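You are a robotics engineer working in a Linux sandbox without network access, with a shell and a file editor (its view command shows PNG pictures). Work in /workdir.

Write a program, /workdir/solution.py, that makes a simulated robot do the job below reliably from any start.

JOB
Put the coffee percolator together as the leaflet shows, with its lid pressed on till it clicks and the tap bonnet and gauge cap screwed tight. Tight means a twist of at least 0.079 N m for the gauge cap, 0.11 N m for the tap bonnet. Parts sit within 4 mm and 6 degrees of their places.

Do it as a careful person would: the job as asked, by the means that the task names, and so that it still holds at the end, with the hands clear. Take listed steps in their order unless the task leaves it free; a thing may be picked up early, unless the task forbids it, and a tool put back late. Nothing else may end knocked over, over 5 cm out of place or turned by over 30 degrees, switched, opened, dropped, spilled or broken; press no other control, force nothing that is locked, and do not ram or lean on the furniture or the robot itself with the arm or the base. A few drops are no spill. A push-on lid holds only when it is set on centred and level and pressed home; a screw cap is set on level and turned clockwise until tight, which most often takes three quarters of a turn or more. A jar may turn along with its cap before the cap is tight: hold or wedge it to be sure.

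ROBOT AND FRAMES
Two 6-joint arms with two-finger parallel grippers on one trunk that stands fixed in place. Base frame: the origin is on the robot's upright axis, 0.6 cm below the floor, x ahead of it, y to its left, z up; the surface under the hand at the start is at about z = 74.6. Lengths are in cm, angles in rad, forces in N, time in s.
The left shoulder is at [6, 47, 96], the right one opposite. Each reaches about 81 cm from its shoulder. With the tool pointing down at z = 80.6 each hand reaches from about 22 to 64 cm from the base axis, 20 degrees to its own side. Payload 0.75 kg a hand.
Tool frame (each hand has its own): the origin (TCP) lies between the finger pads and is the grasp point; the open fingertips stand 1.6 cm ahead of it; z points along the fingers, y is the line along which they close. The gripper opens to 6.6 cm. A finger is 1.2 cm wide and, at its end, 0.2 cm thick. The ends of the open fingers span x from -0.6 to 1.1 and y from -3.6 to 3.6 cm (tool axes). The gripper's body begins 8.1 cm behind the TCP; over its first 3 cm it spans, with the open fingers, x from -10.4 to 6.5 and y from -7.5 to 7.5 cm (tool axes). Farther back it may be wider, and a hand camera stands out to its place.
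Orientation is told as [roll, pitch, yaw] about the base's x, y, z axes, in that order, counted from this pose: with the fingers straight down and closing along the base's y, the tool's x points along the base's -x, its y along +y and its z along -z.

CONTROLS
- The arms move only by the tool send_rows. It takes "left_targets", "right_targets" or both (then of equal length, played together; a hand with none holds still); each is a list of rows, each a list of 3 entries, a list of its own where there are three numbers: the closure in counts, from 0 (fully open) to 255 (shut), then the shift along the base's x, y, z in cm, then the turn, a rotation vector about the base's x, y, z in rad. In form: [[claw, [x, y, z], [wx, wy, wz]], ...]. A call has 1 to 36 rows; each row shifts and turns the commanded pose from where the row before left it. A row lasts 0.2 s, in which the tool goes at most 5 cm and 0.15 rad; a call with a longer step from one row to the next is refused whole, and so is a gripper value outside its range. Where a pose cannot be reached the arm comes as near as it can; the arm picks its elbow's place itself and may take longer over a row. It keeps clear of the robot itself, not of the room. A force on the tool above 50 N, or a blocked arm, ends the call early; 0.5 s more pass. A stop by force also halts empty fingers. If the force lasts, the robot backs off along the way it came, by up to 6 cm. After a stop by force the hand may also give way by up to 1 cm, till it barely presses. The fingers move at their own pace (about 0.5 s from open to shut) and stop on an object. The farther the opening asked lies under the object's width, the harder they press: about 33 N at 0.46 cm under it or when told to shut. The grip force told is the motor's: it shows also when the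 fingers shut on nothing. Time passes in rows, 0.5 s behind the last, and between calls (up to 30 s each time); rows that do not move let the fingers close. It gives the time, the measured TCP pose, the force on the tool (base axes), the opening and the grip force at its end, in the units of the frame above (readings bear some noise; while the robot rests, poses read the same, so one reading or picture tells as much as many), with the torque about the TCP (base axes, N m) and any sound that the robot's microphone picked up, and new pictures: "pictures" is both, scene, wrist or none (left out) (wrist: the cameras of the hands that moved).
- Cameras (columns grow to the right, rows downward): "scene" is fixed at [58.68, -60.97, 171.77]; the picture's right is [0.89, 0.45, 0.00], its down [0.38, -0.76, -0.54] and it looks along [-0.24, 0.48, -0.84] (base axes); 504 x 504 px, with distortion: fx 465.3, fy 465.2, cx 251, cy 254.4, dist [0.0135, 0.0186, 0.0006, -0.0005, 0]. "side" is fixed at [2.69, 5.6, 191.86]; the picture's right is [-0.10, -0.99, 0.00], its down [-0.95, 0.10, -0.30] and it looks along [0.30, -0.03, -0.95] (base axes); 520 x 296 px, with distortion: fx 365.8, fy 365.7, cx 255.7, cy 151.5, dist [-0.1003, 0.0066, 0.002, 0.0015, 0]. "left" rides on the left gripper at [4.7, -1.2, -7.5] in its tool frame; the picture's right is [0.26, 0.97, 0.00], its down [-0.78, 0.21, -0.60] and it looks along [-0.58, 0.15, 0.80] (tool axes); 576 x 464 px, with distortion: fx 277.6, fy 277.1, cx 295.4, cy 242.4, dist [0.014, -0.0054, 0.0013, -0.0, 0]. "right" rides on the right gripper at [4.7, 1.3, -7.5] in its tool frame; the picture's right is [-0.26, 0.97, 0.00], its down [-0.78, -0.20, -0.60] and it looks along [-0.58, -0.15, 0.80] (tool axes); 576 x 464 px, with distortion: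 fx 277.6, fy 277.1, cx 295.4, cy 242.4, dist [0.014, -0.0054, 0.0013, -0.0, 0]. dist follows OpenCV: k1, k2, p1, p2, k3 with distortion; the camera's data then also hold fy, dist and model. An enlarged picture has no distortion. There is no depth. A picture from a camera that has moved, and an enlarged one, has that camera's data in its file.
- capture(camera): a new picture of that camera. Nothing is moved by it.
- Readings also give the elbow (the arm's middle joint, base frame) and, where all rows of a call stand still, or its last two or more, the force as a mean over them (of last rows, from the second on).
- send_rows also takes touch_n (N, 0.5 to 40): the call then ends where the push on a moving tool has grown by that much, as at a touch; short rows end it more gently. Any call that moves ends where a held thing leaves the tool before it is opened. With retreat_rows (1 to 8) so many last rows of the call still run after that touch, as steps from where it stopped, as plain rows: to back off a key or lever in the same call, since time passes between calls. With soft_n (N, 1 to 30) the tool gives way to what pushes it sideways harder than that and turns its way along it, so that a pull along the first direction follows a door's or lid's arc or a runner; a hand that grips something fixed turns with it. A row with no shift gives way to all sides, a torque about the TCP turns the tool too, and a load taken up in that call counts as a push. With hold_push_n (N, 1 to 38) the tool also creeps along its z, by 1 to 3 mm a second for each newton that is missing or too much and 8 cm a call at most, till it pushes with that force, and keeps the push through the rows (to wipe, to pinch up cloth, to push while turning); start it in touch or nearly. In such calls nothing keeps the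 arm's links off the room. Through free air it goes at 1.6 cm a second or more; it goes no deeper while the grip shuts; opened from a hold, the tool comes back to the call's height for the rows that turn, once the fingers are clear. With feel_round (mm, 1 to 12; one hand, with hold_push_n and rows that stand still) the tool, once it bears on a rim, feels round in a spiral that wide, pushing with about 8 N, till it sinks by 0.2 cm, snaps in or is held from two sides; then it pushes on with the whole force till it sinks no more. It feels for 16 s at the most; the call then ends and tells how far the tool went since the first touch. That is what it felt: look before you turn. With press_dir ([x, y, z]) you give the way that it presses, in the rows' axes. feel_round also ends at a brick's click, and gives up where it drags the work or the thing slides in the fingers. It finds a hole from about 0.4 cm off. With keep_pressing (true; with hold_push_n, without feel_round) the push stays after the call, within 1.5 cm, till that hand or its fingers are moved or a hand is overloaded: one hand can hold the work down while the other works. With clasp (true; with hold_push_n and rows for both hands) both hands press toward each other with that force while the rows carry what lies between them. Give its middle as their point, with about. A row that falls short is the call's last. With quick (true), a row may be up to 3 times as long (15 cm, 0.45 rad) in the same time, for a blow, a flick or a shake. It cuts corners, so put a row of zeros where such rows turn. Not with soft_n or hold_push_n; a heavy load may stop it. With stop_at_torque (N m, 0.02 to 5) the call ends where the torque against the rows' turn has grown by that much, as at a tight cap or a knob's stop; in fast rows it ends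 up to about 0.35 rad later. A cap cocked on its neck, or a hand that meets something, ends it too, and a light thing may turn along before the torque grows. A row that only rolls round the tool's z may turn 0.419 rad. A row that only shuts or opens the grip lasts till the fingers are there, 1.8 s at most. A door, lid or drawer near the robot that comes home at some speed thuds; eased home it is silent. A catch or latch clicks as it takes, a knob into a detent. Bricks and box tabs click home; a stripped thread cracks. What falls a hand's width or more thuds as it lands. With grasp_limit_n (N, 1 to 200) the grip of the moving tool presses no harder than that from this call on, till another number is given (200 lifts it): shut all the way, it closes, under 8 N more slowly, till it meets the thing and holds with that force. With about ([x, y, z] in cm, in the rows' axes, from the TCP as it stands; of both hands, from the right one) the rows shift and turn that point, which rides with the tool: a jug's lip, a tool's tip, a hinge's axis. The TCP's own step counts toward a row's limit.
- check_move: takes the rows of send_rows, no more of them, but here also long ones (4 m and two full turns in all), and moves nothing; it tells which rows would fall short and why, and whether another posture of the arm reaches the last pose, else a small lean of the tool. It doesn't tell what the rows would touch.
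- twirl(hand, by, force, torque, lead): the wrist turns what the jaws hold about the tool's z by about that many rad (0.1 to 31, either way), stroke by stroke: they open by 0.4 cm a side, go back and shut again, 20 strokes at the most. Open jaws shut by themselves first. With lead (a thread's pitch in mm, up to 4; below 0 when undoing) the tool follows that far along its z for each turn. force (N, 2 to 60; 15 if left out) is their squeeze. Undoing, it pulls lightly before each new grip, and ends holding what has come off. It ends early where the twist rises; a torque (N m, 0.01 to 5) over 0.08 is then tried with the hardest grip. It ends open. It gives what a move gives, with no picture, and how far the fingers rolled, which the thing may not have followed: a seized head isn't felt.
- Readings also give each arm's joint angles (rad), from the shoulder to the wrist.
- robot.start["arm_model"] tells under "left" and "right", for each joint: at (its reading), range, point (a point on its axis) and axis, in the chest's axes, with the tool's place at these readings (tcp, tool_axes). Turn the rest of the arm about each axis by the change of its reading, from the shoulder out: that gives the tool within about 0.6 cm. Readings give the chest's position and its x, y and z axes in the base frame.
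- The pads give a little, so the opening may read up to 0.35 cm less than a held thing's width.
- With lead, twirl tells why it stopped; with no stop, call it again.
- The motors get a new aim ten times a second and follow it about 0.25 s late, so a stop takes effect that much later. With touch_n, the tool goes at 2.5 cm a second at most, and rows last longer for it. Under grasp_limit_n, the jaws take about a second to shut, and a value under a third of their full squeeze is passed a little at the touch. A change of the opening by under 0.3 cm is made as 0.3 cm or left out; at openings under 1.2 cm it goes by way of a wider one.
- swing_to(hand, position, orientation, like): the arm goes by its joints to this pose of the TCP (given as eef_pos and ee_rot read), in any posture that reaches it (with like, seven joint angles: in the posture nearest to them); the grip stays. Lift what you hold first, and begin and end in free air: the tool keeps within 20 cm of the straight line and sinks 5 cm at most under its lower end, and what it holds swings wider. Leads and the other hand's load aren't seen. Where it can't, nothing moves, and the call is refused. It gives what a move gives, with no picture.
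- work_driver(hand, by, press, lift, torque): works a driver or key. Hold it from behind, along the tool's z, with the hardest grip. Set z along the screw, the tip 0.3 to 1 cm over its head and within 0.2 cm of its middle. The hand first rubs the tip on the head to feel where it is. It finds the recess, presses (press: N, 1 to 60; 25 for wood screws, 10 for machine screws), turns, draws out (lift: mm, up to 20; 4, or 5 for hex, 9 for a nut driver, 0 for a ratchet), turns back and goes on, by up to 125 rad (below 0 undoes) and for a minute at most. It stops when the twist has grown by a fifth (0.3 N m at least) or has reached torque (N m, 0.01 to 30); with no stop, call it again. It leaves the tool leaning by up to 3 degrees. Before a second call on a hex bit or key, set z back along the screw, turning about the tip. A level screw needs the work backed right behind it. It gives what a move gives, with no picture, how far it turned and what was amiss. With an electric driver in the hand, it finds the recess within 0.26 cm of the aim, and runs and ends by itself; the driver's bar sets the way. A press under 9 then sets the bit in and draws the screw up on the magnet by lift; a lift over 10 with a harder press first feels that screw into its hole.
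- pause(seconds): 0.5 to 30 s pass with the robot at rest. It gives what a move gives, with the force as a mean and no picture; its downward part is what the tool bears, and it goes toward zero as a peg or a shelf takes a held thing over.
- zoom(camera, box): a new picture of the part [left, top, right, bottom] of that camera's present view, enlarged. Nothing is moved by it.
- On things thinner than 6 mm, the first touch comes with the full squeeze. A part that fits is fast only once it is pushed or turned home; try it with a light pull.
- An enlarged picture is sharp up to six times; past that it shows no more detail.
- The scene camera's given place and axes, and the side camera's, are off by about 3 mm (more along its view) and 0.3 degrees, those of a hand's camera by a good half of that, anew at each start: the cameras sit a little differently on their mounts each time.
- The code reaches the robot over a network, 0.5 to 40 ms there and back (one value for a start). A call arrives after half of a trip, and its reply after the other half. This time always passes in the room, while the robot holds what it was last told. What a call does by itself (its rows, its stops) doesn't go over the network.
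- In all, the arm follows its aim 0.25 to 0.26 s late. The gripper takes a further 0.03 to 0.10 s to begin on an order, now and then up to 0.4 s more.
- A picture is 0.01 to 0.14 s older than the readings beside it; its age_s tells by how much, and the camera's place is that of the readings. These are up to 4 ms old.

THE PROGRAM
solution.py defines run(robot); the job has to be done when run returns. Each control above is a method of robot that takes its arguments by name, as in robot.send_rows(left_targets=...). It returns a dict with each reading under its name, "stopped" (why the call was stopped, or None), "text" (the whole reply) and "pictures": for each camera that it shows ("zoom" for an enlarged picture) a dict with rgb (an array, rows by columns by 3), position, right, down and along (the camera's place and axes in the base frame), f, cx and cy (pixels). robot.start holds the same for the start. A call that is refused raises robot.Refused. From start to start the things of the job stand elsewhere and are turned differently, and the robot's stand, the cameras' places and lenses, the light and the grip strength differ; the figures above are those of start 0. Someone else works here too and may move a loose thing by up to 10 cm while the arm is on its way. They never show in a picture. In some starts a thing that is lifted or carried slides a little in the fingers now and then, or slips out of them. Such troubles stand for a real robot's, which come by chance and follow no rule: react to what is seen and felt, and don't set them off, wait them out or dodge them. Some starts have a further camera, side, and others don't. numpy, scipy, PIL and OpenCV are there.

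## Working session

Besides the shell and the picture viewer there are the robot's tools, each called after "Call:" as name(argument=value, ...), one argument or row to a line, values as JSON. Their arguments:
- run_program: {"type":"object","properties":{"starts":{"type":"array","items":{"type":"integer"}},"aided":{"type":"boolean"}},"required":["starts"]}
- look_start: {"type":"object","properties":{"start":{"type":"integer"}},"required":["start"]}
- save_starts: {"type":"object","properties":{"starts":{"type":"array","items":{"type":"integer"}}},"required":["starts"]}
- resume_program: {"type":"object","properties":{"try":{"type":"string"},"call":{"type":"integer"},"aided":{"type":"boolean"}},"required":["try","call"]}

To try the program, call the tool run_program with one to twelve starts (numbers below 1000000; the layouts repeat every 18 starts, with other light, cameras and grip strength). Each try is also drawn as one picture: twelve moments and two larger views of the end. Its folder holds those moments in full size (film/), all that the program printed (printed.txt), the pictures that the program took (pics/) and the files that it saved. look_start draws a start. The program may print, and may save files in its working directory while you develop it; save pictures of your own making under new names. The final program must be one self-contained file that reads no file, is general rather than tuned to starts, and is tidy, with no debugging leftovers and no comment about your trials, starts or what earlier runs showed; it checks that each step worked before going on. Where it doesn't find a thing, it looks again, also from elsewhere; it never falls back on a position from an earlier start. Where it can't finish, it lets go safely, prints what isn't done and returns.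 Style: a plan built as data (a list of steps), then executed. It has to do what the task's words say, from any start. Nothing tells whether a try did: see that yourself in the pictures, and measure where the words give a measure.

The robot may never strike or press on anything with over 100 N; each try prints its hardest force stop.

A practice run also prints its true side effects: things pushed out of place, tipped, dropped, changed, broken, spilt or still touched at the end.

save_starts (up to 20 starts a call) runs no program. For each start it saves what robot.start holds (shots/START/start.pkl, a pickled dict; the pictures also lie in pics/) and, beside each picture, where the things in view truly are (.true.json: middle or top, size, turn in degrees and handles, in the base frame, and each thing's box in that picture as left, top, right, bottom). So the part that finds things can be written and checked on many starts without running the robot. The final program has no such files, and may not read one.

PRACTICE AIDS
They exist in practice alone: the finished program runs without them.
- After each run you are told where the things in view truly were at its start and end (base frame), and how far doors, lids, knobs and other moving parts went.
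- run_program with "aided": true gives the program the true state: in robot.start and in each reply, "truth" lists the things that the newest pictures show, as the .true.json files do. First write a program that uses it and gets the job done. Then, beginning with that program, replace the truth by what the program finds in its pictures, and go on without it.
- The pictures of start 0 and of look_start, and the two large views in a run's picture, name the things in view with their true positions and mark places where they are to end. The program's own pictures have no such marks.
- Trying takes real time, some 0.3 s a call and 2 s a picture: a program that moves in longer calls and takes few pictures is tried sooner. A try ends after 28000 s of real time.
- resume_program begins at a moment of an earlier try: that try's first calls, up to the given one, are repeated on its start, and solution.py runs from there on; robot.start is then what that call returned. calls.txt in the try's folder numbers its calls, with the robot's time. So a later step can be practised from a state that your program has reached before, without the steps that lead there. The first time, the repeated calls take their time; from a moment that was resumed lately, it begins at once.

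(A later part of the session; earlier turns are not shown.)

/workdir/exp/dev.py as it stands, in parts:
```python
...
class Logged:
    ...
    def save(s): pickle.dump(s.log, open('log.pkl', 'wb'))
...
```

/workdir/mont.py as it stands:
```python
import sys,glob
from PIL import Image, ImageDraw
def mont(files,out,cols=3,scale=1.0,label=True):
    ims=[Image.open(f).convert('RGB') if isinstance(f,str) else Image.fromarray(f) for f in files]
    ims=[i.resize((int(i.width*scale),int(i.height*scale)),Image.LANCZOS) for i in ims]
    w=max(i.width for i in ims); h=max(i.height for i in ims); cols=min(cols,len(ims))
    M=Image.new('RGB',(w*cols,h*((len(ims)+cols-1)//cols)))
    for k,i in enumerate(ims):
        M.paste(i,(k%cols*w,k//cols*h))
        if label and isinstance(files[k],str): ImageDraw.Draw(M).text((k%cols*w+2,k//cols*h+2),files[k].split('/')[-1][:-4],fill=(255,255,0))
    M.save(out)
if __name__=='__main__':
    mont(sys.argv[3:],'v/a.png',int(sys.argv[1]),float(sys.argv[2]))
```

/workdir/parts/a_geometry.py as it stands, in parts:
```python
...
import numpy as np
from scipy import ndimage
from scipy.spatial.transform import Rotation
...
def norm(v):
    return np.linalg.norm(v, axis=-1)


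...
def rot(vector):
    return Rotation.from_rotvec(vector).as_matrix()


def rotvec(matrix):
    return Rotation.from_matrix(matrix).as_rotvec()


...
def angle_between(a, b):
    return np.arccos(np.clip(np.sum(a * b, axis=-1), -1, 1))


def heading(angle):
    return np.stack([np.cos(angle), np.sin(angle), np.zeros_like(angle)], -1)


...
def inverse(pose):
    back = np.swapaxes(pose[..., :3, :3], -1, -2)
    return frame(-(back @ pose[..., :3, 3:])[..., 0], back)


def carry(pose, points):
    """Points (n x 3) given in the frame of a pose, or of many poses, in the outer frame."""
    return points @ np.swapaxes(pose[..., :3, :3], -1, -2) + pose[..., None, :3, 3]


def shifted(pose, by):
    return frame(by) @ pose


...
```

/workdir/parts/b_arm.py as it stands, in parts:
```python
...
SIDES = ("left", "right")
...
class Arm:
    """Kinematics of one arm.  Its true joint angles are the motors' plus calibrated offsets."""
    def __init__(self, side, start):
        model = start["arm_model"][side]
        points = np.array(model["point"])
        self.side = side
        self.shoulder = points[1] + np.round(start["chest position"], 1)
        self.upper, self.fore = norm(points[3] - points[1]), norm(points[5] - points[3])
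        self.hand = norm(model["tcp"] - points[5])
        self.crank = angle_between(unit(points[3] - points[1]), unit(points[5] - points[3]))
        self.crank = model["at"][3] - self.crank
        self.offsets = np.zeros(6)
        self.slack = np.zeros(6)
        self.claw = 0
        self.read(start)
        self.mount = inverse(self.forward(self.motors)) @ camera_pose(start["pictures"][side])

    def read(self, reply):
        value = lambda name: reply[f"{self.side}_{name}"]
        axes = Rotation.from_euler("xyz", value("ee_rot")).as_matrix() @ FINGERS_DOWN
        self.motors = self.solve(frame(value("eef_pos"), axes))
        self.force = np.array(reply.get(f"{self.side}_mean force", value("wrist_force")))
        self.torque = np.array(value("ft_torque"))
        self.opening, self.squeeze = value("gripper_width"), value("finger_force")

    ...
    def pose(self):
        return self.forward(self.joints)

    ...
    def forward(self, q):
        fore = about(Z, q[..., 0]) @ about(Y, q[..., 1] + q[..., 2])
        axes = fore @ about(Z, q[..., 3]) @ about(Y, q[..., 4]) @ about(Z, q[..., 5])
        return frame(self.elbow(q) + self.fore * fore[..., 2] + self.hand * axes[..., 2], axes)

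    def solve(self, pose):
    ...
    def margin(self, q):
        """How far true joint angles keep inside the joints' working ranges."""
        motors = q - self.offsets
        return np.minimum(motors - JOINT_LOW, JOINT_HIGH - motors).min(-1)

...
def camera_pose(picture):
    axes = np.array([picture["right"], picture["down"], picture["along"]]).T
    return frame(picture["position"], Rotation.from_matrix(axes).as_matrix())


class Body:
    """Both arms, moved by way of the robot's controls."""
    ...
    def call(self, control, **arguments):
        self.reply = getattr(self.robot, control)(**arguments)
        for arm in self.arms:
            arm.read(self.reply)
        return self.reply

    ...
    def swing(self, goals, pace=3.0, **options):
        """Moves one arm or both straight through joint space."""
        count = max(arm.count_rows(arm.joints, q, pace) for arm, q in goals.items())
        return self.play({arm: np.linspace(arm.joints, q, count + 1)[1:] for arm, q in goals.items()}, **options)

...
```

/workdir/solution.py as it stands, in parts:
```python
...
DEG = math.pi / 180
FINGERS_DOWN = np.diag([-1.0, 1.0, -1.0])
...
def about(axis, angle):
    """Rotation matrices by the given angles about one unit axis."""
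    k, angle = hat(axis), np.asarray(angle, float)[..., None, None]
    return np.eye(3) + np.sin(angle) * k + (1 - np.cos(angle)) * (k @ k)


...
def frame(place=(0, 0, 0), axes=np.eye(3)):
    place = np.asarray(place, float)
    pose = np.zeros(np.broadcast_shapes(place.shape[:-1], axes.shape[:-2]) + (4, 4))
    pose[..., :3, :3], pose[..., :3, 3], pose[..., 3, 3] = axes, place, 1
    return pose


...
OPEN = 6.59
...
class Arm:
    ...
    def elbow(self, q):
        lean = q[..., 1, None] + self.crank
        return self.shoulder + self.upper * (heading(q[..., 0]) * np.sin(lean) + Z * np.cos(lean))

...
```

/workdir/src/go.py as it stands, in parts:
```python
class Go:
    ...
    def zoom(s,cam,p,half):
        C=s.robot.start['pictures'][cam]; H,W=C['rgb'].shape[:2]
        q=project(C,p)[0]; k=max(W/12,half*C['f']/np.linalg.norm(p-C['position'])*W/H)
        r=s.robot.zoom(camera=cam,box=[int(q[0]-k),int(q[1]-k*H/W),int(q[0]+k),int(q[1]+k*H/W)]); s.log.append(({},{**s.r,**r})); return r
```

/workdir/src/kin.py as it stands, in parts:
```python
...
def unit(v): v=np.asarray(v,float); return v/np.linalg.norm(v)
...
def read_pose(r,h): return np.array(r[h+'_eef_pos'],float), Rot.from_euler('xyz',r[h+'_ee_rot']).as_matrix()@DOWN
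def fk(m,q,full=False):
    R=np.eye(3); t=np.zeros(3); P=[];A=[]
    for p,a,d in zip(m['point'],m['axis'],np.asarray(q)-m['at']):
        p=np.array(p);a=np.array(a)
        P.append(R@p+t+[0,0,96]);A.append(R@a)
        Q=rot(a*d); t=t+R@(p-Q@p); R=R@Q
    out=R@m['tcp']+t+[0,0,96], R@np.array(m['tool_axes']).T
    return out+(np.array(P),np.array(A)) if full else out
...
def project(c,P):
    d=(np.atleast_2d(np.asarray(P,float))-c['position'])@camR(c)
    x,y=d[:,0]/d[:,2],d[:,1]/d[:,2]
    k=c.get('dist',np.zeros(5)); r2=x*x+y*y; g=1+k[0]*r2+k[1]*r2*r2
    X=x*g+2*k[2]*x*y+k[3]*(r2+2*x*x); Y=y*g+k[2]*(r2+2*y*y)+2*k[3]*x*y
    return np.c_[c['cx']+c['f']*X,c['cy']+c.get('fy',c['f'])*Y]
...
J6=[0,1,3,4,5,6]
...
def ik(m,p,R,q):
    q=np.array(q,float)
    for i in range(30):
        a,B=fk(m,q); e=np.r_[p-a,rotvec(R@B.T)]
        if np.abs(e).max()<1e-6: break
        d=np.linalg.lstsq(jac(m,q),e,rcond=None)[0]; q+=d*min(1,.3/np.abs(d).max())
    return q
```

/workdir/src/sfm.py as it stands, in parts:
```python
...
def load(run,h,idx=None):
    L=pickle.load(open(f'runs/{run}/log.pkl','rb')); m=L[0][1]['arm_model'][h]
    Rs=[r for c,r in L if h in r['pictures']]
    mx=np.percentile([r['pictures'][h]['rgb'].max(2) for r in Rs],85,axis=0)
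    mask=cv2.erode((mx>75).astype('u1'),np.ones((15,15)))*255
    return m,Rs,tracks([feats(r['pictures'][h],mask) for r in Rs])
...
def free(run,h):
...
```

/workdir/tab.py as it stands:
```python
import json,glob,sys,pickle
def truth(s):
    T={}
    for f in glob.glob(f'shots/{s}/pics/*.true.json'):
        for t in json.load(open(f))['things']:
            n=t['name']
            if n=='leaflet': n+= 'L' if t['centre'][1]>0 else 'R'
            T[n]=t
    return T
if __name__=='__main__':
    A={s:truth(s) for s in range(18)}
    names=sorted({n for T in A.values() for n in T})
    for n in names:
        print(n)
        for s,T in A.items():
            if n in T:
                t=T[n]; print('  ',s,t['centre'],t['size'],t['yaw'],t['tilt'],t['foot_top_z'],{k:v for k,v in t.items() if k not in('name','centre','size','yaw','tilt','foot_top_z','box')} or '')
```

```bash
cd /workdir; python3 - <<'E'
import sys; sys.path.insert(0,'src')
from kin import *
from mont import mont
L=pickle.load(open('runs/008_start0/log.pkl','rb'))
m=L[0][2]['arm_model']['right']; I=[]
for k,(n,a,r) in enumerate(L):
    if n!='zoom': last=r; continue
    q=ik(m,*read_pose(last,'right'),last['right_joint angles']); q[J6]+=np.radians([0,-.66,-.71,-4.42,.07,-3.02])
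    p,R=fk(m,q); c=r['pictures']['zoom']; v=unit(c['position']-p)@R; ax=0 if abs(v[1])>.7 else 1; print(v,ax,list(r))
    a,z=np.meshgrid(np.arange(-11,9,.05),np.arange(-22,4,.05))
    uv=project(c,p+a.reshape(-1,1)*R[:,ax]+z.reshape(-1,1)*R[:,2]).reshape(a.shape+(2,)).astype('f4')
    im=cv2.remap((255*(c['rgb']/255)**.6).astype('u1'),uv,None,cv2.INTER_LINEAR)
    im[::40,::4]=(255,255,0); im[::4,20::40]=(255,255,0); im[440]=im[:,220]=(255,0,0); I.append(im)
mont(I,'v/a.png',4)
E
```

```text
[-0.02201322  0.99966662 -0.01667797] 0 ['stopped', 'text', '2.61 times; it has an f, cx and cy of its own', 'truth', 'pictures']
[ 0.99922045  0.03881871 -0.0066528 ] 1 ['stopped', 'text', '2.61 times; it has an f, cx and cy of its own', 'truth', 'pictures']
[ 0.00839008 -0.99999935 -0.00497459] 0 ['stopped', 'text', '2.61 times; it has an f, cx and cy of its own', 'truth', 'pictures']
[-0.99998856 -0.00323428 -0.00207521] 1 ['stopped', 'text', '2.61 times; it has an f, cx and cy of its own', 'truth', 'pictures']
```

View /workdir/v/a.png

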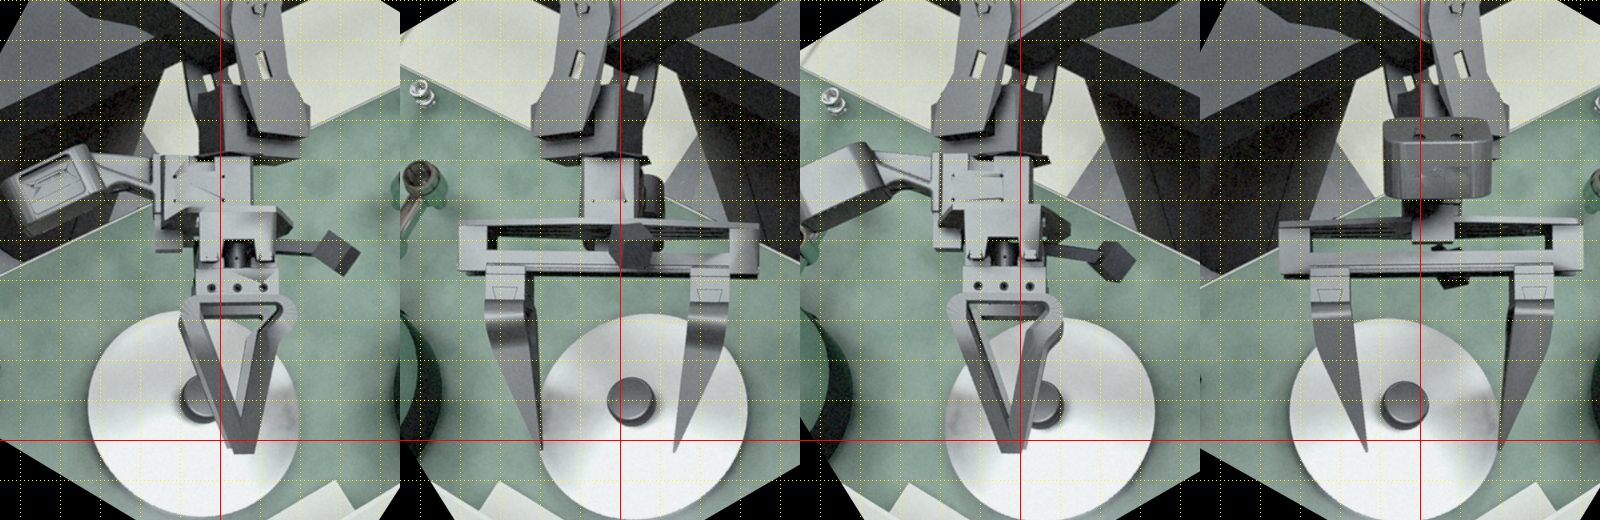

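```bash
cd /workdir; python3 - <<'E'
s=open('parts/b_arm.py').read()
s=s.replace('''        self.reply = getattr(self.robot, control)(**arguments)
''','''        self.reply = getattr(self.robot, control)(**arguments)
''')
open('parts/b_arm.py','w').write(s)
E
cat > exp/e5.py <<'E'
TOUR=[(26,56,104,-50,20),(36,52,106,-10,0),(40,50,108,-90,0),(30,46,116,-40,25),(22,40,98,10,15),(34,38,106,0,-15),(42,34,108,-80,10),(38,30,106,85,-10),(36,26,106,40,0),(22,24,104,0,0),(39,15,107,-35,22),(30,8,104,0,10),(24,10,104,-85,5)]
def tour_pose(arm,v):
    s=1 if arm.side=='left' else -1
    return frame([v[0],s*v[1],v[2]],about(Z,s*v[3]*DEG)@about(Y,-v[4]*DEG)@FINGERS_DOWN)
def run(robot):
    robot=Logged(robot); B=Body(robot); L,R=B.arms
    B.swing({a:a.solve(tour_pose(a,(26,36,108,0,0))) for a in B.arms})
    for a,b in zip(TOUR,TOUR[::-1]):
        B.swing({L:L.solve(tour_pose(L,a)),R:R.solve(tour_pose(R,b))},rest=1,pictures='wrist')
    B.swing({a:a.solve(tour_pose(a,(24,50,108,0,0))) for a in B.arms},pictures='scene')
    robot.save()
E
cat parts/[ab]_*.py exp/dev.py exp/e5.py > solution.py; python3 - <<'E'
from solution import *
S=pickle.load(open('shots/0/start.pkl','rb')); a=Arm('left',S)
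for v in TOUR: q=a.solve(tour_pose(a,v)); print(q,a.margin(q).round(2))
E
```

```text
[ 0.74 -0.49  2.14 -0.35  1.51  1.64] 0.59
[ 0.17 -0.18  1.77  0.    1.55  0.34] 0.55
[ 0.09 -0.06  1.57  0.    1.63  1.66] 0.47
[ 0.25 -0.54  1.8  -0.35  1.62  0.88] 0.48
[-0.63 -0.75  2.48  0.2   1.24 -0.85] 0.27
[-0.26 -0.05  1.66 -0.07  1.79 -0.27] 0.31
[-0.26  0.03  1.48 -0.16  1.56  1.13] 0.54
[-0.4  -0.03  1.62 -0.17  1.5  -1.87] 0.6
[-0.61  0.02  1.54  0.    1.57 -1.31] 0.53
[-0.96 -0.26  1.91  0.    1.49 -0.96] 0.61
[-0.8   0.09  1.48  0.08  1.2  -0.2 ] 0.9
[-1.09  0.28  1.27  0.15  1.51 -1.09] 0.59
[-1.1   0.12  1.49 -0.03  1.45  0.38] 0.65
```

```bash
cd /workdir; sed -i 's/(39,15,107,-35,22)/(36,14,100,-50,48),(43,13,106,-35,26)/' exp/e5.py; cat parts/[ab]_*.py exp/dev.py exp/e5.py > solution.py; python3 - <<'E'
from solution import *
S=pickle.load(open('shots/0/start.pkl','rb')); a=Arm('left',S)
for v in TOUR[10:12]: q=a.solve(tour_pose(a,v)); print(q,a.margin(q).round(2))
E
```

```text
[-0.81 -0.11  2.13 -0.16  0.29  0.19] 0.09
[-0.77  0.19  1.39  0.08  1.11 -0.18] 0.89
```

Call:
run_program(
  starts=[0,4,8,15],
  aided=true,
)

```text
start 0: the program ran to its end; ended at 57 s after 16 calls; force stops 0; side effects: none; picture: runs/009_start0/film.png
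truly, at the start (base frame, cm): percolator pot middle [49.8, -0.7, 84.6], turned -96.0 degrees; pump stem middle [35.6, 30.5, 81.4], turned -108.0 degrees; stem spring middle [29.3, 10.7, 75.7], turned 29.0 degrees; coffee basket middle [44.0, 19.8, 76.9], turned -177.0 degrees; water spreader middle [46.3, 34.0, 75.3], turned 74.0 degrees; gauge tube middle [48.0, -38.4, 80.3], turned -93.0 degrees; tap seal middle [38.3, -42.0, 75.7], turned 46.0 degrees; percolator lid middle [43.1, -22.9, 76.9], turned 88.0 degrees; gauge cap middle [43.0, -47.7, 75.7], turned 136.0 degrees; tap bonnet middle [33.1, -36.0, 76.4], turned -12.0 degrees; tube holder middle [48.0, -38.4, 76.1], turned -93.0 degrees; leaflet middle [62.1, -37.5, 87.9], turned 88.0 degrees; leaflet middle [65.6, 36.4, 87.9], turned -92.0 degrees
truly, at the end (base frame, cm): percolator pot middle [49.8, -0.7, 84.6], turned -96.0 degrees; pump stem middle [35.6, 30.5, 81.4], turned -108.0 degrees; stem spring middle [29.3, 10.7, 75.7], turned 29.0 degrees; coffee basket middle [44.0, 19.8, 76.9], turned -177.0 degrees; water spreader middle [46.3, 34.0, 75.3], turned 74.0 degrees; gauge tube middle [48.0, -38.4, 80.3], turned -93.0 degrees; tap seal middle [38.3, -42.0, 75.7], turned 46.0 degrees; percolator lid middle [43.1, -22.9, 76.9], turned 88.0 degrees; gauge cap middle [43.0, -47.7, 75.7], turned 136.0 degrees; tap bonnet middle [33.1, -36.0, 76.4], turned -12.0 degrees; tube holder middle [48.0, -38.4, 76.1], turned -93.0 degrees

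start 4: the program ran to its end; ended at 58 s after 16 calls; force stops 0; side effects: none; picture: runs/009_start4/film.png
truly, at the start (base frame, cm): percolator pot middle [58.2, 6.0, 84.2], turned 92.0 degrees; pump stem middle [34.4, 24.1, 81.0], turned 119.0 degrees; stem spring middle [40.3, 16.1, 75.3], turned 173.0 degrees; coffee basket middle [47.0, 27.5, 76.5], turned 178.0 degrees; water spreader middle [41.3, 47.8, 74.9], turned 99.0 degrees; gauge tube middle [51.0, -30.4, 79.9], turned -83.0 degrees; tap seal middle [39.6, 3.8, 75.3], turned -34.0 degrees; percolator lid middle [43.1, -17.4, 76.5], turned 98.0 degrees; gauge cap middle [50.7, -41.3, 75.3], turned 14.0 degrees; tap bonnet middle [39.8, -3.9, 76.0], turned 171.0 degrees; tube holder middle [51.0, -30.4, 75.7], turned -83.0 degrees; leaflet middle [66.1, 42.5, 87.5], turned -85.0 degrees
truly, at the end (base frame, cm): percolator pot middle [58.2, 6.0, 84.2], turned 92.0 degrees; pump stem middle [34.4, 24.1, 81.0], turned 119.0 degrees; stem spring middle [40.3, 16.1, 75.3], turned 173.0 degrees; coffee basket middle [47.0, 27.5, 76.5], turned 178.0 degrees; water spreader middle [41.3, 47.8, 74.9], turned 99.0 degrees; gauge tube middle [51.0, -30.4, 79.9], turned -83.0 degrees; tap seal middle [39.6, 3.8, 75.3], turned -34.0 degrees; percolator lid middle [43.1, -17.4, 76.5], turned 98.0 degrees; gauge cap middle [50.7, -41.3, 75.3], turned 14.0 degrees; tap bonnet middle [39.8, -3.9, 76.0], turned 171.0 degrees

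start 8: the program ran to its end; ended at 58 s after 16 calls; force stops 0; side effects: none; picture: runs/009_start8/film.png
truly, at the start (base frame, cm): percolator pot middle [54.6, -4.9, 84.6], turned -91.0 degrees; pump stem middle [35.2, 14.4, 81.3], turned -39.0 degrees; stem spring middle [33.7, -6.0, 75.7], turned -68.0 degrees; coffee basket middle [47.0, 16.1, 76.8], turned -69.0 degrees; water spreader middle [38.5, 34.0, 75.3], turned -131.0 degrees; gauge tube middle [44.9, -46.3, 80.3], turned -73.0 degrees; tap seal middle [38.8, -42.7, 75.7], turned -91.0 degrees; percolator lid middle [45.0, -26.9, 76.9], turned 89.0 degrees; gauge cap middle [30.7, -24.9, 75.7], turned -88.0 degrees; tap bonnet middle [36.7, -53.6, 76.4], turned -19.0 degrees; tube holder middle [44.9, -46.3, 76.1], turned -73.0 degrees; leaflet middle [64.5, 33.4, 87.8], turned -88.0 degrees
truly, at the end (base frame, cm): percolator pot middle [54.6, -4.9, 84.6], turned -91.0 degrees; pump stem middle [35.2, 14.4, 81.3], turned -39.0 degrees; stem spring middle [33.7, -6.0, 75.7], turned -68.0 degrees; coffee basket middle [47.0, 16.1, 76.8], turned -69.0 degrees; water spreader middle [38.5, 34.0, 75.3], turned -131.0 degrees; gauge tube middle [44.9, -46.3, 80.3], turned -73.0 degrees; tap seal middle [38.8, -42.7, 75.7], turned -91.0 degrees; percolator lid middle [45.0, -26.9, 76.9], turned 89.0 degrees; gauge cap middle [30.7, -24.9, 75.7], turned -88.0 degrees; tap bonnet middle [36.7, -53.6, 76.4], turned -19.0 degrees; tube holder middle [44.9, -46.3, 76.1], turned -73.0 degrees; stand mixer plug middle [37.9, 89.6, 99.6], turned 92.0 degrees; stand mixer cord middle [43.0, 86.9, 93.3]
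truly, parts that move: stand mixer head turns from 0 (shut) to 50 (open) degrees: -0 at the start, -0 to -0 on the way, -0 at the end

start 15: the program ran to its end; ended at 58 s after 16 calls; force stops 0; side effects: none; picture: runs/009_start15/film.png
truly, at the start (base frame, cm): percolator pot middle [56.2, 8.7, 84.5], turned -92.0 degrees; pump stem middle [34.1, 7.8, 81.3], turned 175.0 degrees; stem spring middle [32.3, 19.4, 75.6], turned 14.0 degrees; coffee basket middle [47.2, 28.7, 76.8], turned -85.0 degrees; water spreader middle [41.9, 44.5, 75.2], turned 26.0 degrees; gauge tube middle [49.4, -31.4, 80.2], turned -102.0 degrees; tap seal middle [33.0, -18.3, 75.6], turned -134.0 degrees; percolator lid middle [44.5, -17.3, 76.8], turned 95.0 degrees; gauge cap middle [42.7, -34.5, 75.6], turned 144.0 degrees; tap bonnet middle [49.7, -40.3, 76.3], turned 171.0 degrees; leaflet middle [64.1, 47.2, 87.8], turned -85.0 degrees
truly, at the end (base frame, cm): percolator pot middle [56.2, 8.7, 84.5], turned -92.0 degrees; pump stem middle [34.1, 7.8, 81.3], turned 175.0 degrees; stem spring middle [32.3, 19.4, 75.6], turned 14.0 degrees; coffee basket middle [47.2, 28.7, 76.8], turned -85.0 degrees; water spreader middle [41.9, 44.5, 75.2], turned 26.0 degrees; gauge tube middle [49.4, -31.4, 80.2], turned -102.0 degrees; tap seal middle [33.0, -18.3, 75.6], turned -134.0 degrees; percolator lid middle [44.5, -17.3, 76.8], turned 95.0 degrees; gauge cap middle [42.7, -34.5, 75.6], turned 144.0 degrees; tap bonnet middle [49.7, -40.3, 76.3], turned 171.0 degrees
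```

```bash
cd /workdir; ls runs; du -sh runs; df -h . | tail -1
```

```text
002_start2
003_start3
004_start0
005_start0
006_start0
007_start0
008_start0
009_start0
009_start15
009_start4
009_start8
303M	runs
/dev/vda        252G  1.8G   80G   3% /
```

```bash
cd /workdir; cat > parts/c_view.py <<'E'


# --------------------------------------------------------------------------- the hand and its camera

FINGER_SECTIONS = [(1.6, -0.05, 1.05), (-3.9, -1.9, 2.2), (-4.9, -2.3, 3.15), (-5.9, -2.3, 3.15), (-7.4, -1.7, 2.3)]


def finger_pieces(opening):
    """The corners of both fingers' convex pieces in the tool frame."""
    rings = []
    for z, x0, x1 in FINGER_SECTIONS:
        inner, outer = opening / 2 + 0.06 * (1.6 - z), opening / 2 + min(0.2 + 0.45 * (1.6 - z), 2.7)
        rings.append(np.array([[x0, inner, z], [x1, inner, z], [x1, outer, z], [x0, outer, z]]))
    return [np.r_[a, b] * [1, side, 1] for side in (1, -1) for a, b in zip(rings, rings[1:])]


class View:
    """A picture from a hand's camera, free of distortion, with the motor angles it was taken at."""

    def __init__(self, arm, picture):
        self.arm, self.opening = arm, arm.opening
        self.focal = np.array([picture["f"], picture.get("fy", picture["f"])])
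        self.centre = np.array([picture["cx"], picture["cy"]])
        self.rgb = np.asarray(picture["rgb"], np.uint8)
        if "dist" in picture:
            lens = np.array([[self.focal[0], 0, self.centre[0]], [0, self.focal[1], self.centre[1]], [0, 0, 1]])
            maps = cv2.initUndistortRectifyMap(lens, np.array(picture["dist"], float), None, lens,
                                               self.rgb.shape[1::-1], cv2.CV_32FC1)
            self.rgb = cv2.remap(self.rgb, *maps, cv2.INTER_CUBIC, borderMode=cv2.BORDER_REPLICATE)
        self.size = np.array(self.rgb.shape[1::-1])
        self.told_pose = camera_pose(picture)
        self.told_mount = inverse(arm.forward(arm.motors)) @ self.told_pose
        self.free = np.ones(self.rgb.shape[:2], np.uint8)
        self.place()
        for piece in finger_pieces(self.opening):
            self.cover(carry(self.tool, piece))

    def place(self):
        self.motors = self.arm.solve(self.told_pose @ inverse(self.arm.told_mount))
        self.tool = self.arm.forward(self.motors + self.arm.offsets)
        self.pose = self.tool @ self.arm.mount
        self.eye = self.pose[:3, 3]

    def project(self, points):
        """Pixels and depths of points of the base frame."""
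        local = (points - self.eye) @ self.pose[:3, :3]
        depth = np.maximum(local[..., 2], 0.05)
        return local[..., :2] / depth[..., None] * self.focal + self.centre, depth

    def rays(self, pixels):
        flat = (np.asarray(pixels, float) - self.centre) / self.focal
        return np.concatenate([flat, np.ones(flat.shape[:-1] + (1,))], -1)

    def cover(self, points):
        """Marks the convex hull of the points as hiding what lies behind it."""
        hull = cv2.convexHull(np.clip(self.project(points)[0], -2e4, 2e4).round().astype(np.int32))
        cv2.fillConvexPoly(self.free, hull, 0)
        cv2.polylines(self.free, [hull], True, 0, 2 + int(0.025 * self.focal[0]))

    def shows(self, pixels):
        index = np.round(pixels).astype(int)
        inside = ((index > 1) & (index < self.size - 2)).all(-1)
        index = np.clip(index, 0, self.size - 1)
        return inside & (self.free[index[..., 1], index[..., 0]] > 0)


# --------------------------------------------------------------------------- self-calibration

CALIBRATION_SPREAD = np.array([0.03, 0.03, 0.03, 0.06, 0.06, 0.06, 0.15, 0.15, 0.15, 0.003, 0.003, 0.003])


def features(view):
    grey = cv2.cvtColor(view.rgb, cv2.COLOR_RGB2GRAY)
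    sift = cv2.SIFT_create(1200, contrastThreshold=0.012, enable_precise_upscale=True)
    keys, described = sift.detectAndCompute(grey, cv2.erode(view.free, np.ones((9, 9))))
    if len(keys) < 2:
        return np.zeros((0, 3)), np.zeros((0, 128), np.float32)
    return view.rays([key.pt for key in keys]), np.sqrt(described / described.sum(1, keepdims=True))


def common_points(views):
    """For each point that two views share: the views' numbers and the ray in each."""
    found = [features(view) for view in views]
    matches = []
    for i, (rays_i, described_i) in enumerate(found):
        for j, (rays_j, described_j) in enumerate(found[:i]):
            if min(len(rays_i), len(rays_j)) < 12:
                continue
            gaps = np.sqrt(np.maximum(2 - 2 * described_i @ described_j.T, 0))
            best, nearest = gaps.argmin(1), np.partition(gaps, 1, axis=1)
            a = np.nonzero((nearest[:, 0] < 0.8 * nearest[:, 1]) & (gaps.argmin(0)[best] == np.arange(len(best))))[0]
            if len(a) < 14:
                continue
            _, agreed = cv2.findEssentialMat(rays_i[a, :2], rays_j[best[a], :2], np.eye(3), cv2.USAC_FAST,
                                             0.99, 1.2 / views[i].focal[0])
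            if agreed is not None and agreed.sum() >= 12:
                matches += [(i, j, rays_i[k], rays_j[best[k]]) for k in a[agreed[:, 0] > 0]]
    return [np.array(column) for column in zip(*matches)]


def calibrate(arms, views):
    """Finds the joint offsets and camera mounts with which the rays of all views meet.

    Returns, for the arm that is less sure, the number of rays that do.
    """
    own = [[k for k, view in enumerate(views) if view.arm is arm] for arm in arms]
    for arm, numbers in zip(arms, own):
        told = np.array([views[k].told_mount for k in numbers])
        arm.told_mount = frame(told[:, :3, 3].mean(0), Rotation.from_matrix(told[:, :3, :3]).mean().as_matrix())
    for view in views:
        view.place()
    motors = np.array([view.motors for view in views])
    matches = common_points(views)
    if not matches:
        return 0
    i, j, rays_i, rays_j = matches

    def mount(arm, values):
        return frame(arm.told_mount[:3, 3] + values[6:9], rot(values[9:]) @ arm.told_mount[:3, :3])

    def misses(unknowns):
        poses = np.zeros((len(views), 4, 4))
        for arm, numbers, values in zip(arms, own, unknowns.reshape(len(arms), -1) * CALIBRATION_SPREAD):
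            poses[numbers] = arm.forward(motors[numbers] + values[:6]) @ mount(arm, values)
        axes_i, axes_j = poses[i, :3, :3], poses[j, :3, :3]
        a, b = np.einsum("nab,nb->na", axes_i, rays_i), np.einsum("nab,nb->na", axes_j, rays_j)
        baseline = poses[j, :3, 3] - poses[i, :3, 3]
        plane_a, plane_b = np.cross(baseline, a), np.cross(baseline, b)
        slopes = np.c_[np.einsum("nab,na->nb", axes_j[..., :2], plane_a), np.einsum("nab,na->nb", axes_i[..., :2], plane_b)]
        return views[0].focal[0] * np.sum(plane_a * b, axis=1) / norm(slopes)

    unknowns = np.zeros(len(arms) * len(CALIBRATION_SPREAD))
    nudges = 1e-4 * np.eye(len(unknowns))
    for tolerance in np.maximum(20 * 0.72 ** np.arange(24), 0.5):
        miss = misses(unknowns)
        slope = np.array([misses(unknowns + nudge) - miss for nudge in nudges]) / 1e-4
        weight = tolerance ** 2 / (tolerance ** 2 + miss ** 2 / 2) ** 2
        unknowns -= np.linalg.solve(slope * weight @ slope.T + np.eye(len(unknowns)), slope @ (weight * miss) + unknowns)
    for arm, values in zip(arms, unknowns.reshape(len(arms), -1) * CALIBRATION_SPREAD):
        arm.offsets, arm.mount = values[:6], mount(arm, values)
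    for view in views:
        view.place()
    met = np.abs(misses(unknowns)) < 1
    return min(int(np.sum(met & np.isin(i, numbers) & np.isin(j, numbers))) for numbers in own)
E
python3 - <<'E'
s=open('parts/b_arm.py').read()
s=s.replace('self.mount = inverse(self.forward','self.mount = self.told_mount = inverse(self.forward')
open('parts/b_arm.py','w').write(s)
E
cat > off.py <<'E'
import glob,sys
from mont import mont
for f in sorted(glob.glob('/workdir/parts/*.py'))+['/workdir/exp/dev.py']: exec(compile(open(f).read(),f,'exec'))
def load(run):
    L=pickle.load(open(f'runs/{run}/log.pkl','rb')); S=L[0][2]; arms=[Arm(s,S) for s in SIDES]; V=[]; T={}
    for n,(name,k,r) in enumerate(L):
        if 'left_eef_pos' in r:
            for a in arms: a.read(r)
        for a in arms:
            key='zoom' if name=='zoom' and k['camera']==a.side else a.side
            if key in r['pictures']: V.append(View(a,r['pictures'][key])); V[-1].n=n
        for t in r.get('truth',[]): T.setdefault(t['name']+('' if t['name']!='leaflet' else 'LR'[t['centre'][1]<0]),t)
    return arms,V,T
E
python3 - <<'E'
from off import *
I=[]
for s in (0,4,8,15):
    arms,V,T=load(f'009_start{s}'); t=time.time(); n=calibrate(arms,V)
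    print(s,n,round(time.time()-t,1))
    for a in arms: print('  ',a.offsets/DEG,a.mount[:3,3],rotvec(a.mount[:3,:3]@a.told_mount[:3,:3].T)/DEG)
    for v in (V[12],V[13]):
        im=v.rgb.copy(); cv2.drawContours(im,cv2.findContours(v.free,cv2.RETR_LIST,cv2.CHAIN_APPROX_NONE)[0],-1,(255,0,0))
        for t in T.values():
            p=v.project(np.array([[*t['centre'][:2],z] for z in t['foot_top_z']]))[0] if 'foot_top_z' in t else None
            if p is not None and np.abs(p).max()<2000: cv2.line(im,*map(tuple,p.round().astype(int).tolist()),(255,0,255))
        I.append(im)
mont(I[:6],'v/a.png',3,.9)
E
```

```text
0 633 8.2
   [ 0.85 -0.49  0.47 -0.64  1.14 -0.73] [ 5.   -1.19 -7.62] [-0.05 -0.26  0.  ]
   [ 2.46  0.48 -1.09 -4.51 -0.26 -3.11] [ 4.4   1.22 -7.72] [-0.04  0.39 -0.01]
4 751 9.2
   [ 0.88 -0.03 -0.26 -1.92 -0.84 -4.89] [ 4.77 -1.3  -7.49] [ 0.03 -0.14  0.01]
   [-1.94 -0.24 -0.7   6.66 -0.97  1.94] [ 4.78  1.37 -7.51] [-0.07  0.05 -0.01]
8 707 8.9
   [-0.09  0.    0.29 -0.95 -1.08  0.45] [ 4.52 -1.09 -7.33] [-0.04 -0.09  0.01]
   [-0.46 -0.3   0.26  0.58  1.59  3.  ] [ 4.64  1.25 -7.7 ] [-0.16  0.4   0.01]
15 1030 10.3
   [ 0.59 -0.32  0.38  0.96  1.27 -3.57] [ 4.77 -1.31 -7.45] [-0.19 -0.08  0.01]
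   [ 1.37  0.17 -0.39 -1.05 -2.24 -1.71] [ 4.63  1.26 -7.73] [-0.13  0.23 -0.01]
```

View /workdir/v/a.png

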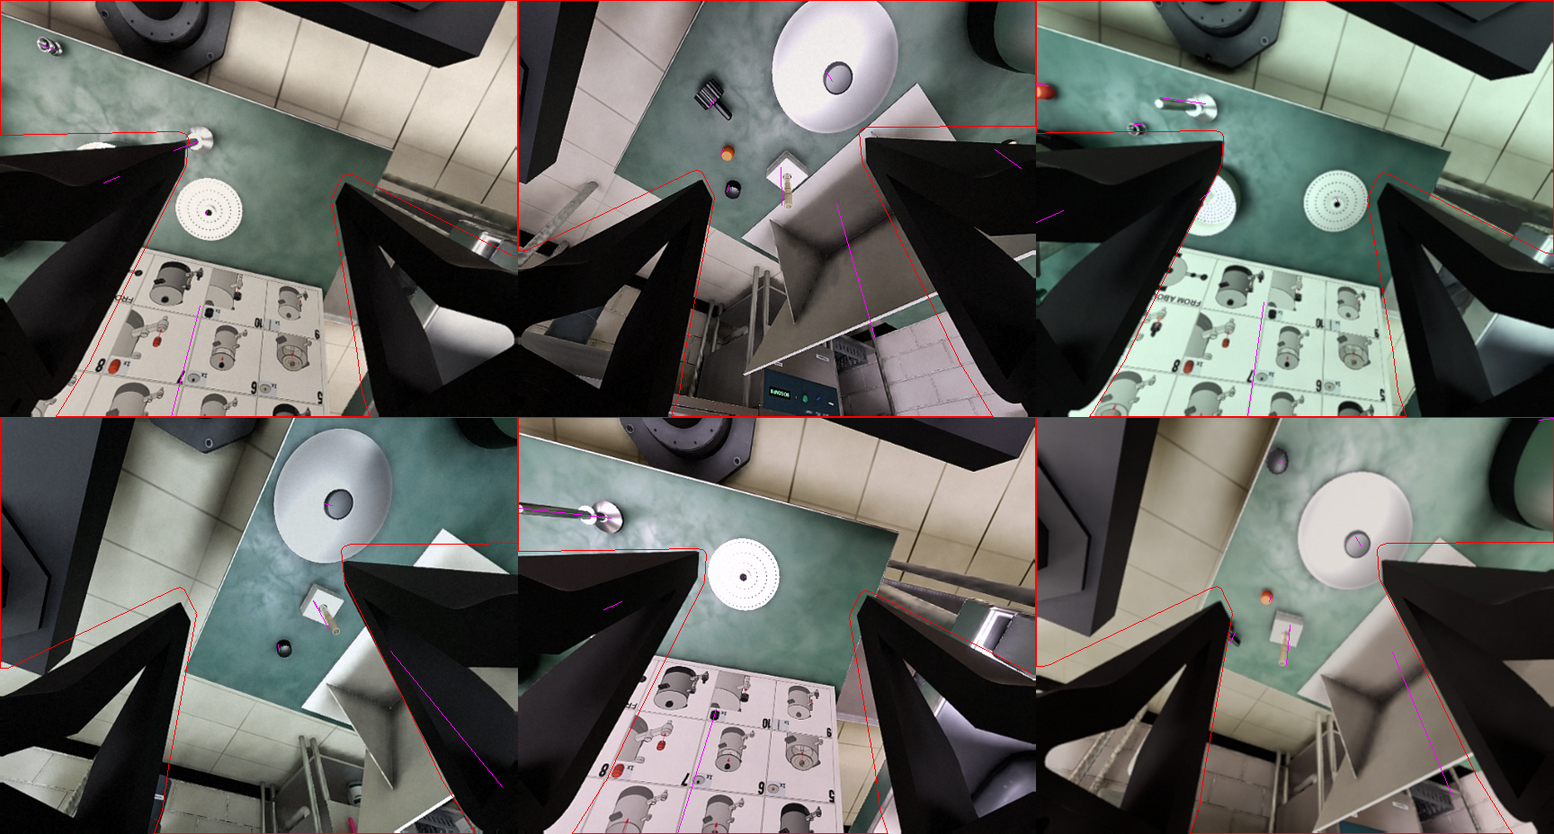

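```bash
cd /workdir
cat > parts/d_shapes.py <<'E'


# --------------------------------------------------------------------------- shapes

@dataclass(frozen=True)
class Round:
    """A solid of revolution with an upright axis at x: a rod, a tube with a bore, or a cone."""
    radius: float
    low: float
    high: float
    bore: float = 0.0
    taper: float = 0.0
    x: float = 0.0

    def distance(self, points):
        r, z = np.hypot(points[..., 0] - self.x, points[..., 1]), points[..., 2]
        slope = self.taper / (self.high - self.low)
        radial = (r - self.radius + slope * (z - self.low)) / math.hypot(1, slope)
        if self.bore:
            radial = np.maximum(radial, self.bore - r)
        axial = np.maximum(self.low - z, z - self.high)
        off_corner = (radial > 0) & (axial > 0) & (self.taper == 0)
        return np.where(off_corner, np.hypot(radial, axial), np.maximum(radial, axial))

    def points(self, gap=1.0):
        circle = heading(np.linspace(0, math.tau, max(8, int(math.tau * self.radius / gap)), endpoint=False))
        return np.concatenate([circle * (self.radius - share * self.taper) + [self.x, 0, self.low + share * (self.high - self.low)]
                               for share in np.linspace(0, 1, 2 + int((self.high - self.low) / gap))])


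@dataclass(frozen=True)
class Block:
    """A box given by its middle and its size, pitched about y."""
    middle: tuple
    size: tuple
    pitch: float = 0.0

    def distance(self, points):
        beyond = np.abs((points - self.middle) @ about(Y, self.pitch)) - np.array(self.size) / 2
        return norm(np.maximum(beyond, 0)) + np.minimum(beyond.max(-1), 0)

    def points(self, gap=1.0):
        grid = np.stack(np.meshgrid(*[np.linspace(-0.5, 0.5, 2 + int(s / gap)) for s in self.size]), -1).reshape(-1, 3)
        on_edge = (np.abs(grid) == 0.5).sum(1) >= 2
        return grid[on_edge] * self.size @ about(Y, self.pitch).T + self.middle


@dataclass(eq=False)
class Shape:
    """What a thing is like, in its own frame: the origin under its middle, z along its axis."""
    name: str
    solids: list
    edges: list = field(default_factory=list)
    grips: list = field(default_factory=list)

    def __post_init__(self):
        self.points = np.concatenate([solid.points() for solid in self.solids])
        self.low, self.high = self.points.min(0), self.points.max(0)
        self.radius, self.height = norm(self.points[:, :2]).max(), self.high[2]

    def distance(self, points):
        return np.min([solid.distance(points) for solid in self.solids], axis=0)


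GAUGE_X, TAP_X = 12.3, 17.8
POT = Shape("pot", [
    Round(8.0, 0, 20, bore=7.7), Round(8.3, 0, 4.0), Block((0, 9.4, 16.8), (5.4, 2.8, 1.4)), Block((0, -9.4, 16.8), (5.4, 2.8, 1.4)),
    Block((12.9, 0, 7.3), (9.8, 1.3, 1.3)), Round(1.5, 6.5, 8.2, x=TAP_X), Round(1.25, 8.2, 9.3, bore=1.0, x=TAP_X), Round(0.6, 4.3, 6.5, x=TAP_X),
    Round(1.0, 6.5, 9.2, x=GAUGE_X), Block((9.6, 0, 16.2), (3.2, 1.2, 0.8)), Round(1.3, 15.6, 16.7, bore=0.65, x=GAUGE_X), Round(0.9, 16.7, 17.6, bore=0.65, x=GAUGE_X)])
STEM = Shape("pump stem", [Round(2.0, 0, 0.6), Round(2.0, 0.6, 1.6, taper=1.5), Round(1.0, 4.0, 4.3), Round(0.48, 1.6, 13.5)])
SPRING = Shape("stem spring", [Round(0.85, 0, 2.2, bore=0.65)])
BASKET = Shape("coffee basket", [Round(5.25, 0, 4.5, bore=5.1), Round(5.25, 0, 0.2), Round(0.85, 0, 4.5, bore=0.55)])
SPREADER = Shape("water spreader", [Round(5.4, 0, 0.2), Round(1.1, 0, 1.4, bore=0.55)])
LID = Shape("percolator lid", [Round(7.6, 0, 0.8), Round(8.3, 0.8, 2.4, taper=7.3), Round(1.7, 2.4, 4.6)])
SEAL = Shape("tap seal", [Round(1.0, 0, 2.2)])
BONNET = Shape("tap bonnet", [Round(1.8, 0, 2.2), Round(0.9, 2.2, 5.2)])
TUBE = Shape("gauge tube", [Round(0.6, 0, 10.4)])
CAP = Shape("gauge cap", [Round(1.35, 0, 2.2)])
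HOLDER = Shape("tube holder", [Block((0, 0, 1.5), (5, 5, 3))])
LEAFLET = Shape("leaflet", [Block((0, 0, 13.2), (19.3, 42, 26.5))])
E
cat > parts/f_planning.py <<'E'


# --------------------------------------------------------------------------- keeping clear

STAND = Block((0, 0, 78), (38, 124, 12))
HAND_BLOCKS = [Block((0, 0, -9.0), (4.0, 15.0, 3.1)), Block((-0.9, 0, -12), (4.8, 4.0, 6.0)),
               Block((-8.4, 0, -11.7), (4.4, 5.2, 3.0), -25 * DEG)]
FAR = 6.0


def hand_points(arm, opening):
    """Points on the outline of a hand in its tool frame."""
    camera = Block((5.2, math.copysign(1.35, arm.mount[1, 3]), -8.2), (1.8, 2.0, 1.8), -37 * DEG)
    edges = [np.linspace(piece[:4], piece[4:], 1 + int(piece[0, 2] - piece[4, 2]), endpoint=False).reshape(-1, 3)
             for piece in finger_pieces(opening)]
    return np.concatenate(edges + [block.points() for block in HAND_BLOCKS + [camera]])


@dataclass(eq=False)
class Thing:
    shape: Shape
    pose: np.ndarray

    @property
    def place(self):
        return self.pose[:3, 3]

    @property
    def axis(self):
        return self.pose[:3, 2]

    @property
    def middle(self):
        return self.place + self.axis * self.shape.height / 2

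    def distance(self, points):
        local = (points - self.place) @ self.pose[:3, :3]
        near = ((local > self.shape.low - FAR) & (local < self.shape.high + FAR)).all(-1)
        distance = np.full(points.shape[:-1], FAR)
        if near.any():
            distance[near] = np.minimum(self.shape.distance(local[near]), FAR)
        return distance


def distance_to(things, points):
    distance = np.full(points.shape[:-1], FAR)
    for thing in things:
        distance = np.minimum(distance, thing.distance(points))
    return distance


def clearance(arm, q, points, things):
    """The least distance of an arm, with the given points riding on its tool, from the things."""
    tool = arm.forward(q)
    outline = carry(tool, points)
    wrist = tool[..., :3, 3] - arm.hand * tool[..., :3, 2]
    links = np.concatenate([np.linspace(wrist + 4 * tool[..., :3, 2], wrist, 2, axis=-2),
                            np.linspace(wrist, arm.elbow(q), 10, axis=-2)], -2)
    hand = np.minimum(distance_to(things, outline), STAND.distance(outline)).min(-1)
    return np.minimum(hand, 2 * (distance_to(things, links).min(-1) - 3.5))


def find_way(arm, goal, points, things, table):
    """Joint angles by way of which an arm gets to its goal with room to spare, or None."""
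    start = arm.joints

    def room(q):
        return np.minimum(clearance(arm, q, points, things), carry(arm.forward(q), points)[..., 2].min(-1) - table)

    ends = arm.forward(np.array([start, goal]))
    room_at_ends = room(np.array([start, goal]))
    nodes = [start[None], goal[None]]
    for q in np.linspace(start, goal, 5):
        pose, out = arm.forward(q), heading(q[0])
        nodes += [arm.solve(frame(pose[:3, 3] + up * Z - back * out, about(np.cross(out, Z), tip) @ pose[:3, :3]))[None]
                  for up, back, tip in [(3, 0, 0), (7, 0, 0), (7, 5, 0), (12, 1, 0), (17, 4, 0), (17, 4, 0.3), (24, 0, 0),
                                        (14, 12, 0), (24, 10, 0), (32, 12, 0), (2, 10, 0)]]
        nodes.append(arm.solve(shifted(pose, -6 * pose[:3, 2]))[None])
        nodes.append(np.array([[q[0], -0.35, 1.6, 0, 1.6, q[5]]]))
    nodes = np.concatenate(nodes)
    usable = (arm.margin(nodes) > 0) & (room(nodes) > min(room_at_ends.min(), 1.0))
    usable[:2] = True
    nodes = nodes[usable]
    places = arm.forward(nodes)[:, :3, 3]
    lengths = norm(places[:, None] - places) + 4 * norm(nodes[:, None] - nodes) + 3

    def passable(a, b, spare):
        q = np.linspace(nodes[a], nodes[b], 3 + int(lengths[a, b] / 1.2))
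        away = norm(arm.forward(q)[:, None, :3, 3] - ends[:, :3, 3])
        needed = np.minimum(spare, (room_at_ends - 0.15 + 0.12 * away).min(1))
        return all(np.all(room(q[first::4]) >= needed[first::4]) for first in (2, 0, 1, 3))

    for spare in (2.5, 1.2):
        costs, checked = lengths.copy(), set()
        while True:
            totals, before = csgraph.dijkstra(costs, indices=0, return_predecessors=True)
            if not np.isfinite(totals[1]):
                break
            way = [1]
            while way[0]:
                way.insert(0, before[way[0]])
            for a, b in zip(way, way[1:]):
                if (a, b) not in checked and not passable(a, b, spare):
                    costs[a, b] = costs[b, a] = np.inf
                    break
                checked.add((a, b))
            else:
                return nodes[way[1:]]
    return None
E
sed -i 's/^from scipy import ndimage/from scipy import ndimage\nfrom scipy.sparse import csgraph/' parts/a_geometry.py
cat >> exp/dev.py <<'E'
def true_things(T):
    out = {}
    for sh in (POT, STEM, SPRING, BASKET, SPREADER, LID, SEAL, BONNET, TUBE, CAP, HOLDER):
        t = T.get(sh.name if sh is not POT else 'percolator pot')
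        if not t: continue
        c = np.array(t['centre']); R = about(Z, (t['yaw'] - 90) * DEG)
        if t['tilt'] > 45: R = about(Z, t['yaw'] * DEG) @ about(Y, t['tilt'] * DEG)
        p = c - R[:, 2] * sh.height / 2
        if sh is POT: p = p - R[:, 0] * 5.35
        out[sh] = Thing(sh, frame(p, R))
    return out
TOUR0=[(26,56,104,-50,20),(36,52,106,-10,0),(40,50,108,-90,0),(30,46,116,-40,25),(22,40,98,10,15),(34,38,106,0,-15),(42,34,108,-80,10),(38,30,106,85,-10),(36,26,106,40,0),(22,24,104,0,0),(36,14,100,-50,48),(43,13,106,-35,26),(30,8,104,0,10),(24,10,104,-85,5)]
def tour_pose0(arm,v):
    s=1 if arm.side=='left' else -1
    return frame([v[0],s*v[1],v[2]],about(Z,s*v[3]*DEG)@about(Y,-v[4]*DEG)@FINGERS_DOWN)
E
cat > exp/e6.py <<'E'
def run(robot):
    robot=Logged(robot); B=Body(robot); L,R=B.arms; V=[]
    B.swing({a:a.solve(tour_pose0(a,(26,36,108,0,0))) for a in B.arms})
    for a,b in zip(TOUR0,TOUR0[::-1]):
        r=B.swing({L:L.solve(tour_pose0(L,a)),R:R.solve(tour_pose0(R,b))},rest=1,pictures='wrist'); V+=[View(x,r['pictures'][x.side]) for x in B.arms]
    calibrate(B.arms,V)
    park={a:a.solve(tour_pose0(a,(24,50,108,0,0))) for a in B.arms}; B.swing(park)
    W=true_things({t['name']:t for t in robot.start['truth']}); table=W[POT].place[2]
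    things=list(W.values())+[Thing(LEAFLET,frame([x,y,table])) for x,y in((62,-38),(65,36))]
    P=W[POT].pose
    jobs=[(L,W[STEM].middle,8),(L,W[SPRING].middle,2),(L,W[BASKET].middle,6.5),(L,W[SPREADER].middle,6),(L,carry(P,np.array([[TAP_X-2.5,0,8]]))[0],5),(L,carry(P,np.array([[GAUGE_X,0,17]]))[0],3),(L,carry(P,np.array([[0,0,17]]))[0],13)]
    jobs+=[(R,W[s].middle,k) for s,k in((LID,9),(SEAL,2),(BONNET,3.5),(TUBE,6),(CAP,2))]
    for a,p,half in jobs:
        if a is R and norm(L.joints-park[L])>.2:
            for q in find_way(L,park[L],hand_points(L,OPEN),things,table): B.swing({L:q})
        pts=hand_points(a,OPEN)
        for want in (62,25)+((64,) if half==3.5 else ()):
            t=time.time()
            az,le,sp,d=[x.ravel() for x in np.meshgrid(np.arange(0,360,15)*DEG,np.arange(0,70,10)*DEG,np.array([0,90,180,270])*DEG,[8,14,20])]
            A=about(Z,az)@about(Y,-le)@about(Z,sp)@FINGERS_DOWN; T=frame(p-A[...,2]*d[:,None],A); q=a.solve(T); ok=(a.margin(q)>0)&(d>=half)
            T,q,d=T[ok],q[ok],d[ok]; eye=(T@a.mount)[:,:3,3]
            cost=np.abs(angle_between(unit(eye-p),Z)/DEG-want)+d*.5+3*norm(q-a.joints)+1e3*(clearance(a,q,pts,things)<2.5)+1e3*(carry(T,pts)[...,2].min(1)<table+2.5)
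            cost+=1e3*(distance_to(things,np.linspace(eye,p+unit(eye-p)*half*1.2,20)).min(0)<2)
            if want==64: cost+=angle_between(unit(eye-p),-W[BONNET].axis)/DEG
            way=find_way(a,q[cost.argmin()],pts,things,table); print(p,cost.min().round(),way is not None and len(way),round(time.time()-t,1))
            if way is None: continue
            for k,x in enumerate(way): r=B.swing({a:x},rest=1,pictures='wrist' if k==len(way)-1 else 'none')
            v=View(a,r['pictures'][a.side]); c,z=v.project(p); k=max(39,half*v.focal[0]/z*1.25)
            robot.zoom(camera=a.side,box=[int(c[0]-k*1.24),int(c[1]-k),int(c[0]+k*1.24),int(c[1]+k)])
    robot.save()
E
cat parts/*.py exp/dev.py exp/e6.py > solution.py
```

```text
(no output)
```

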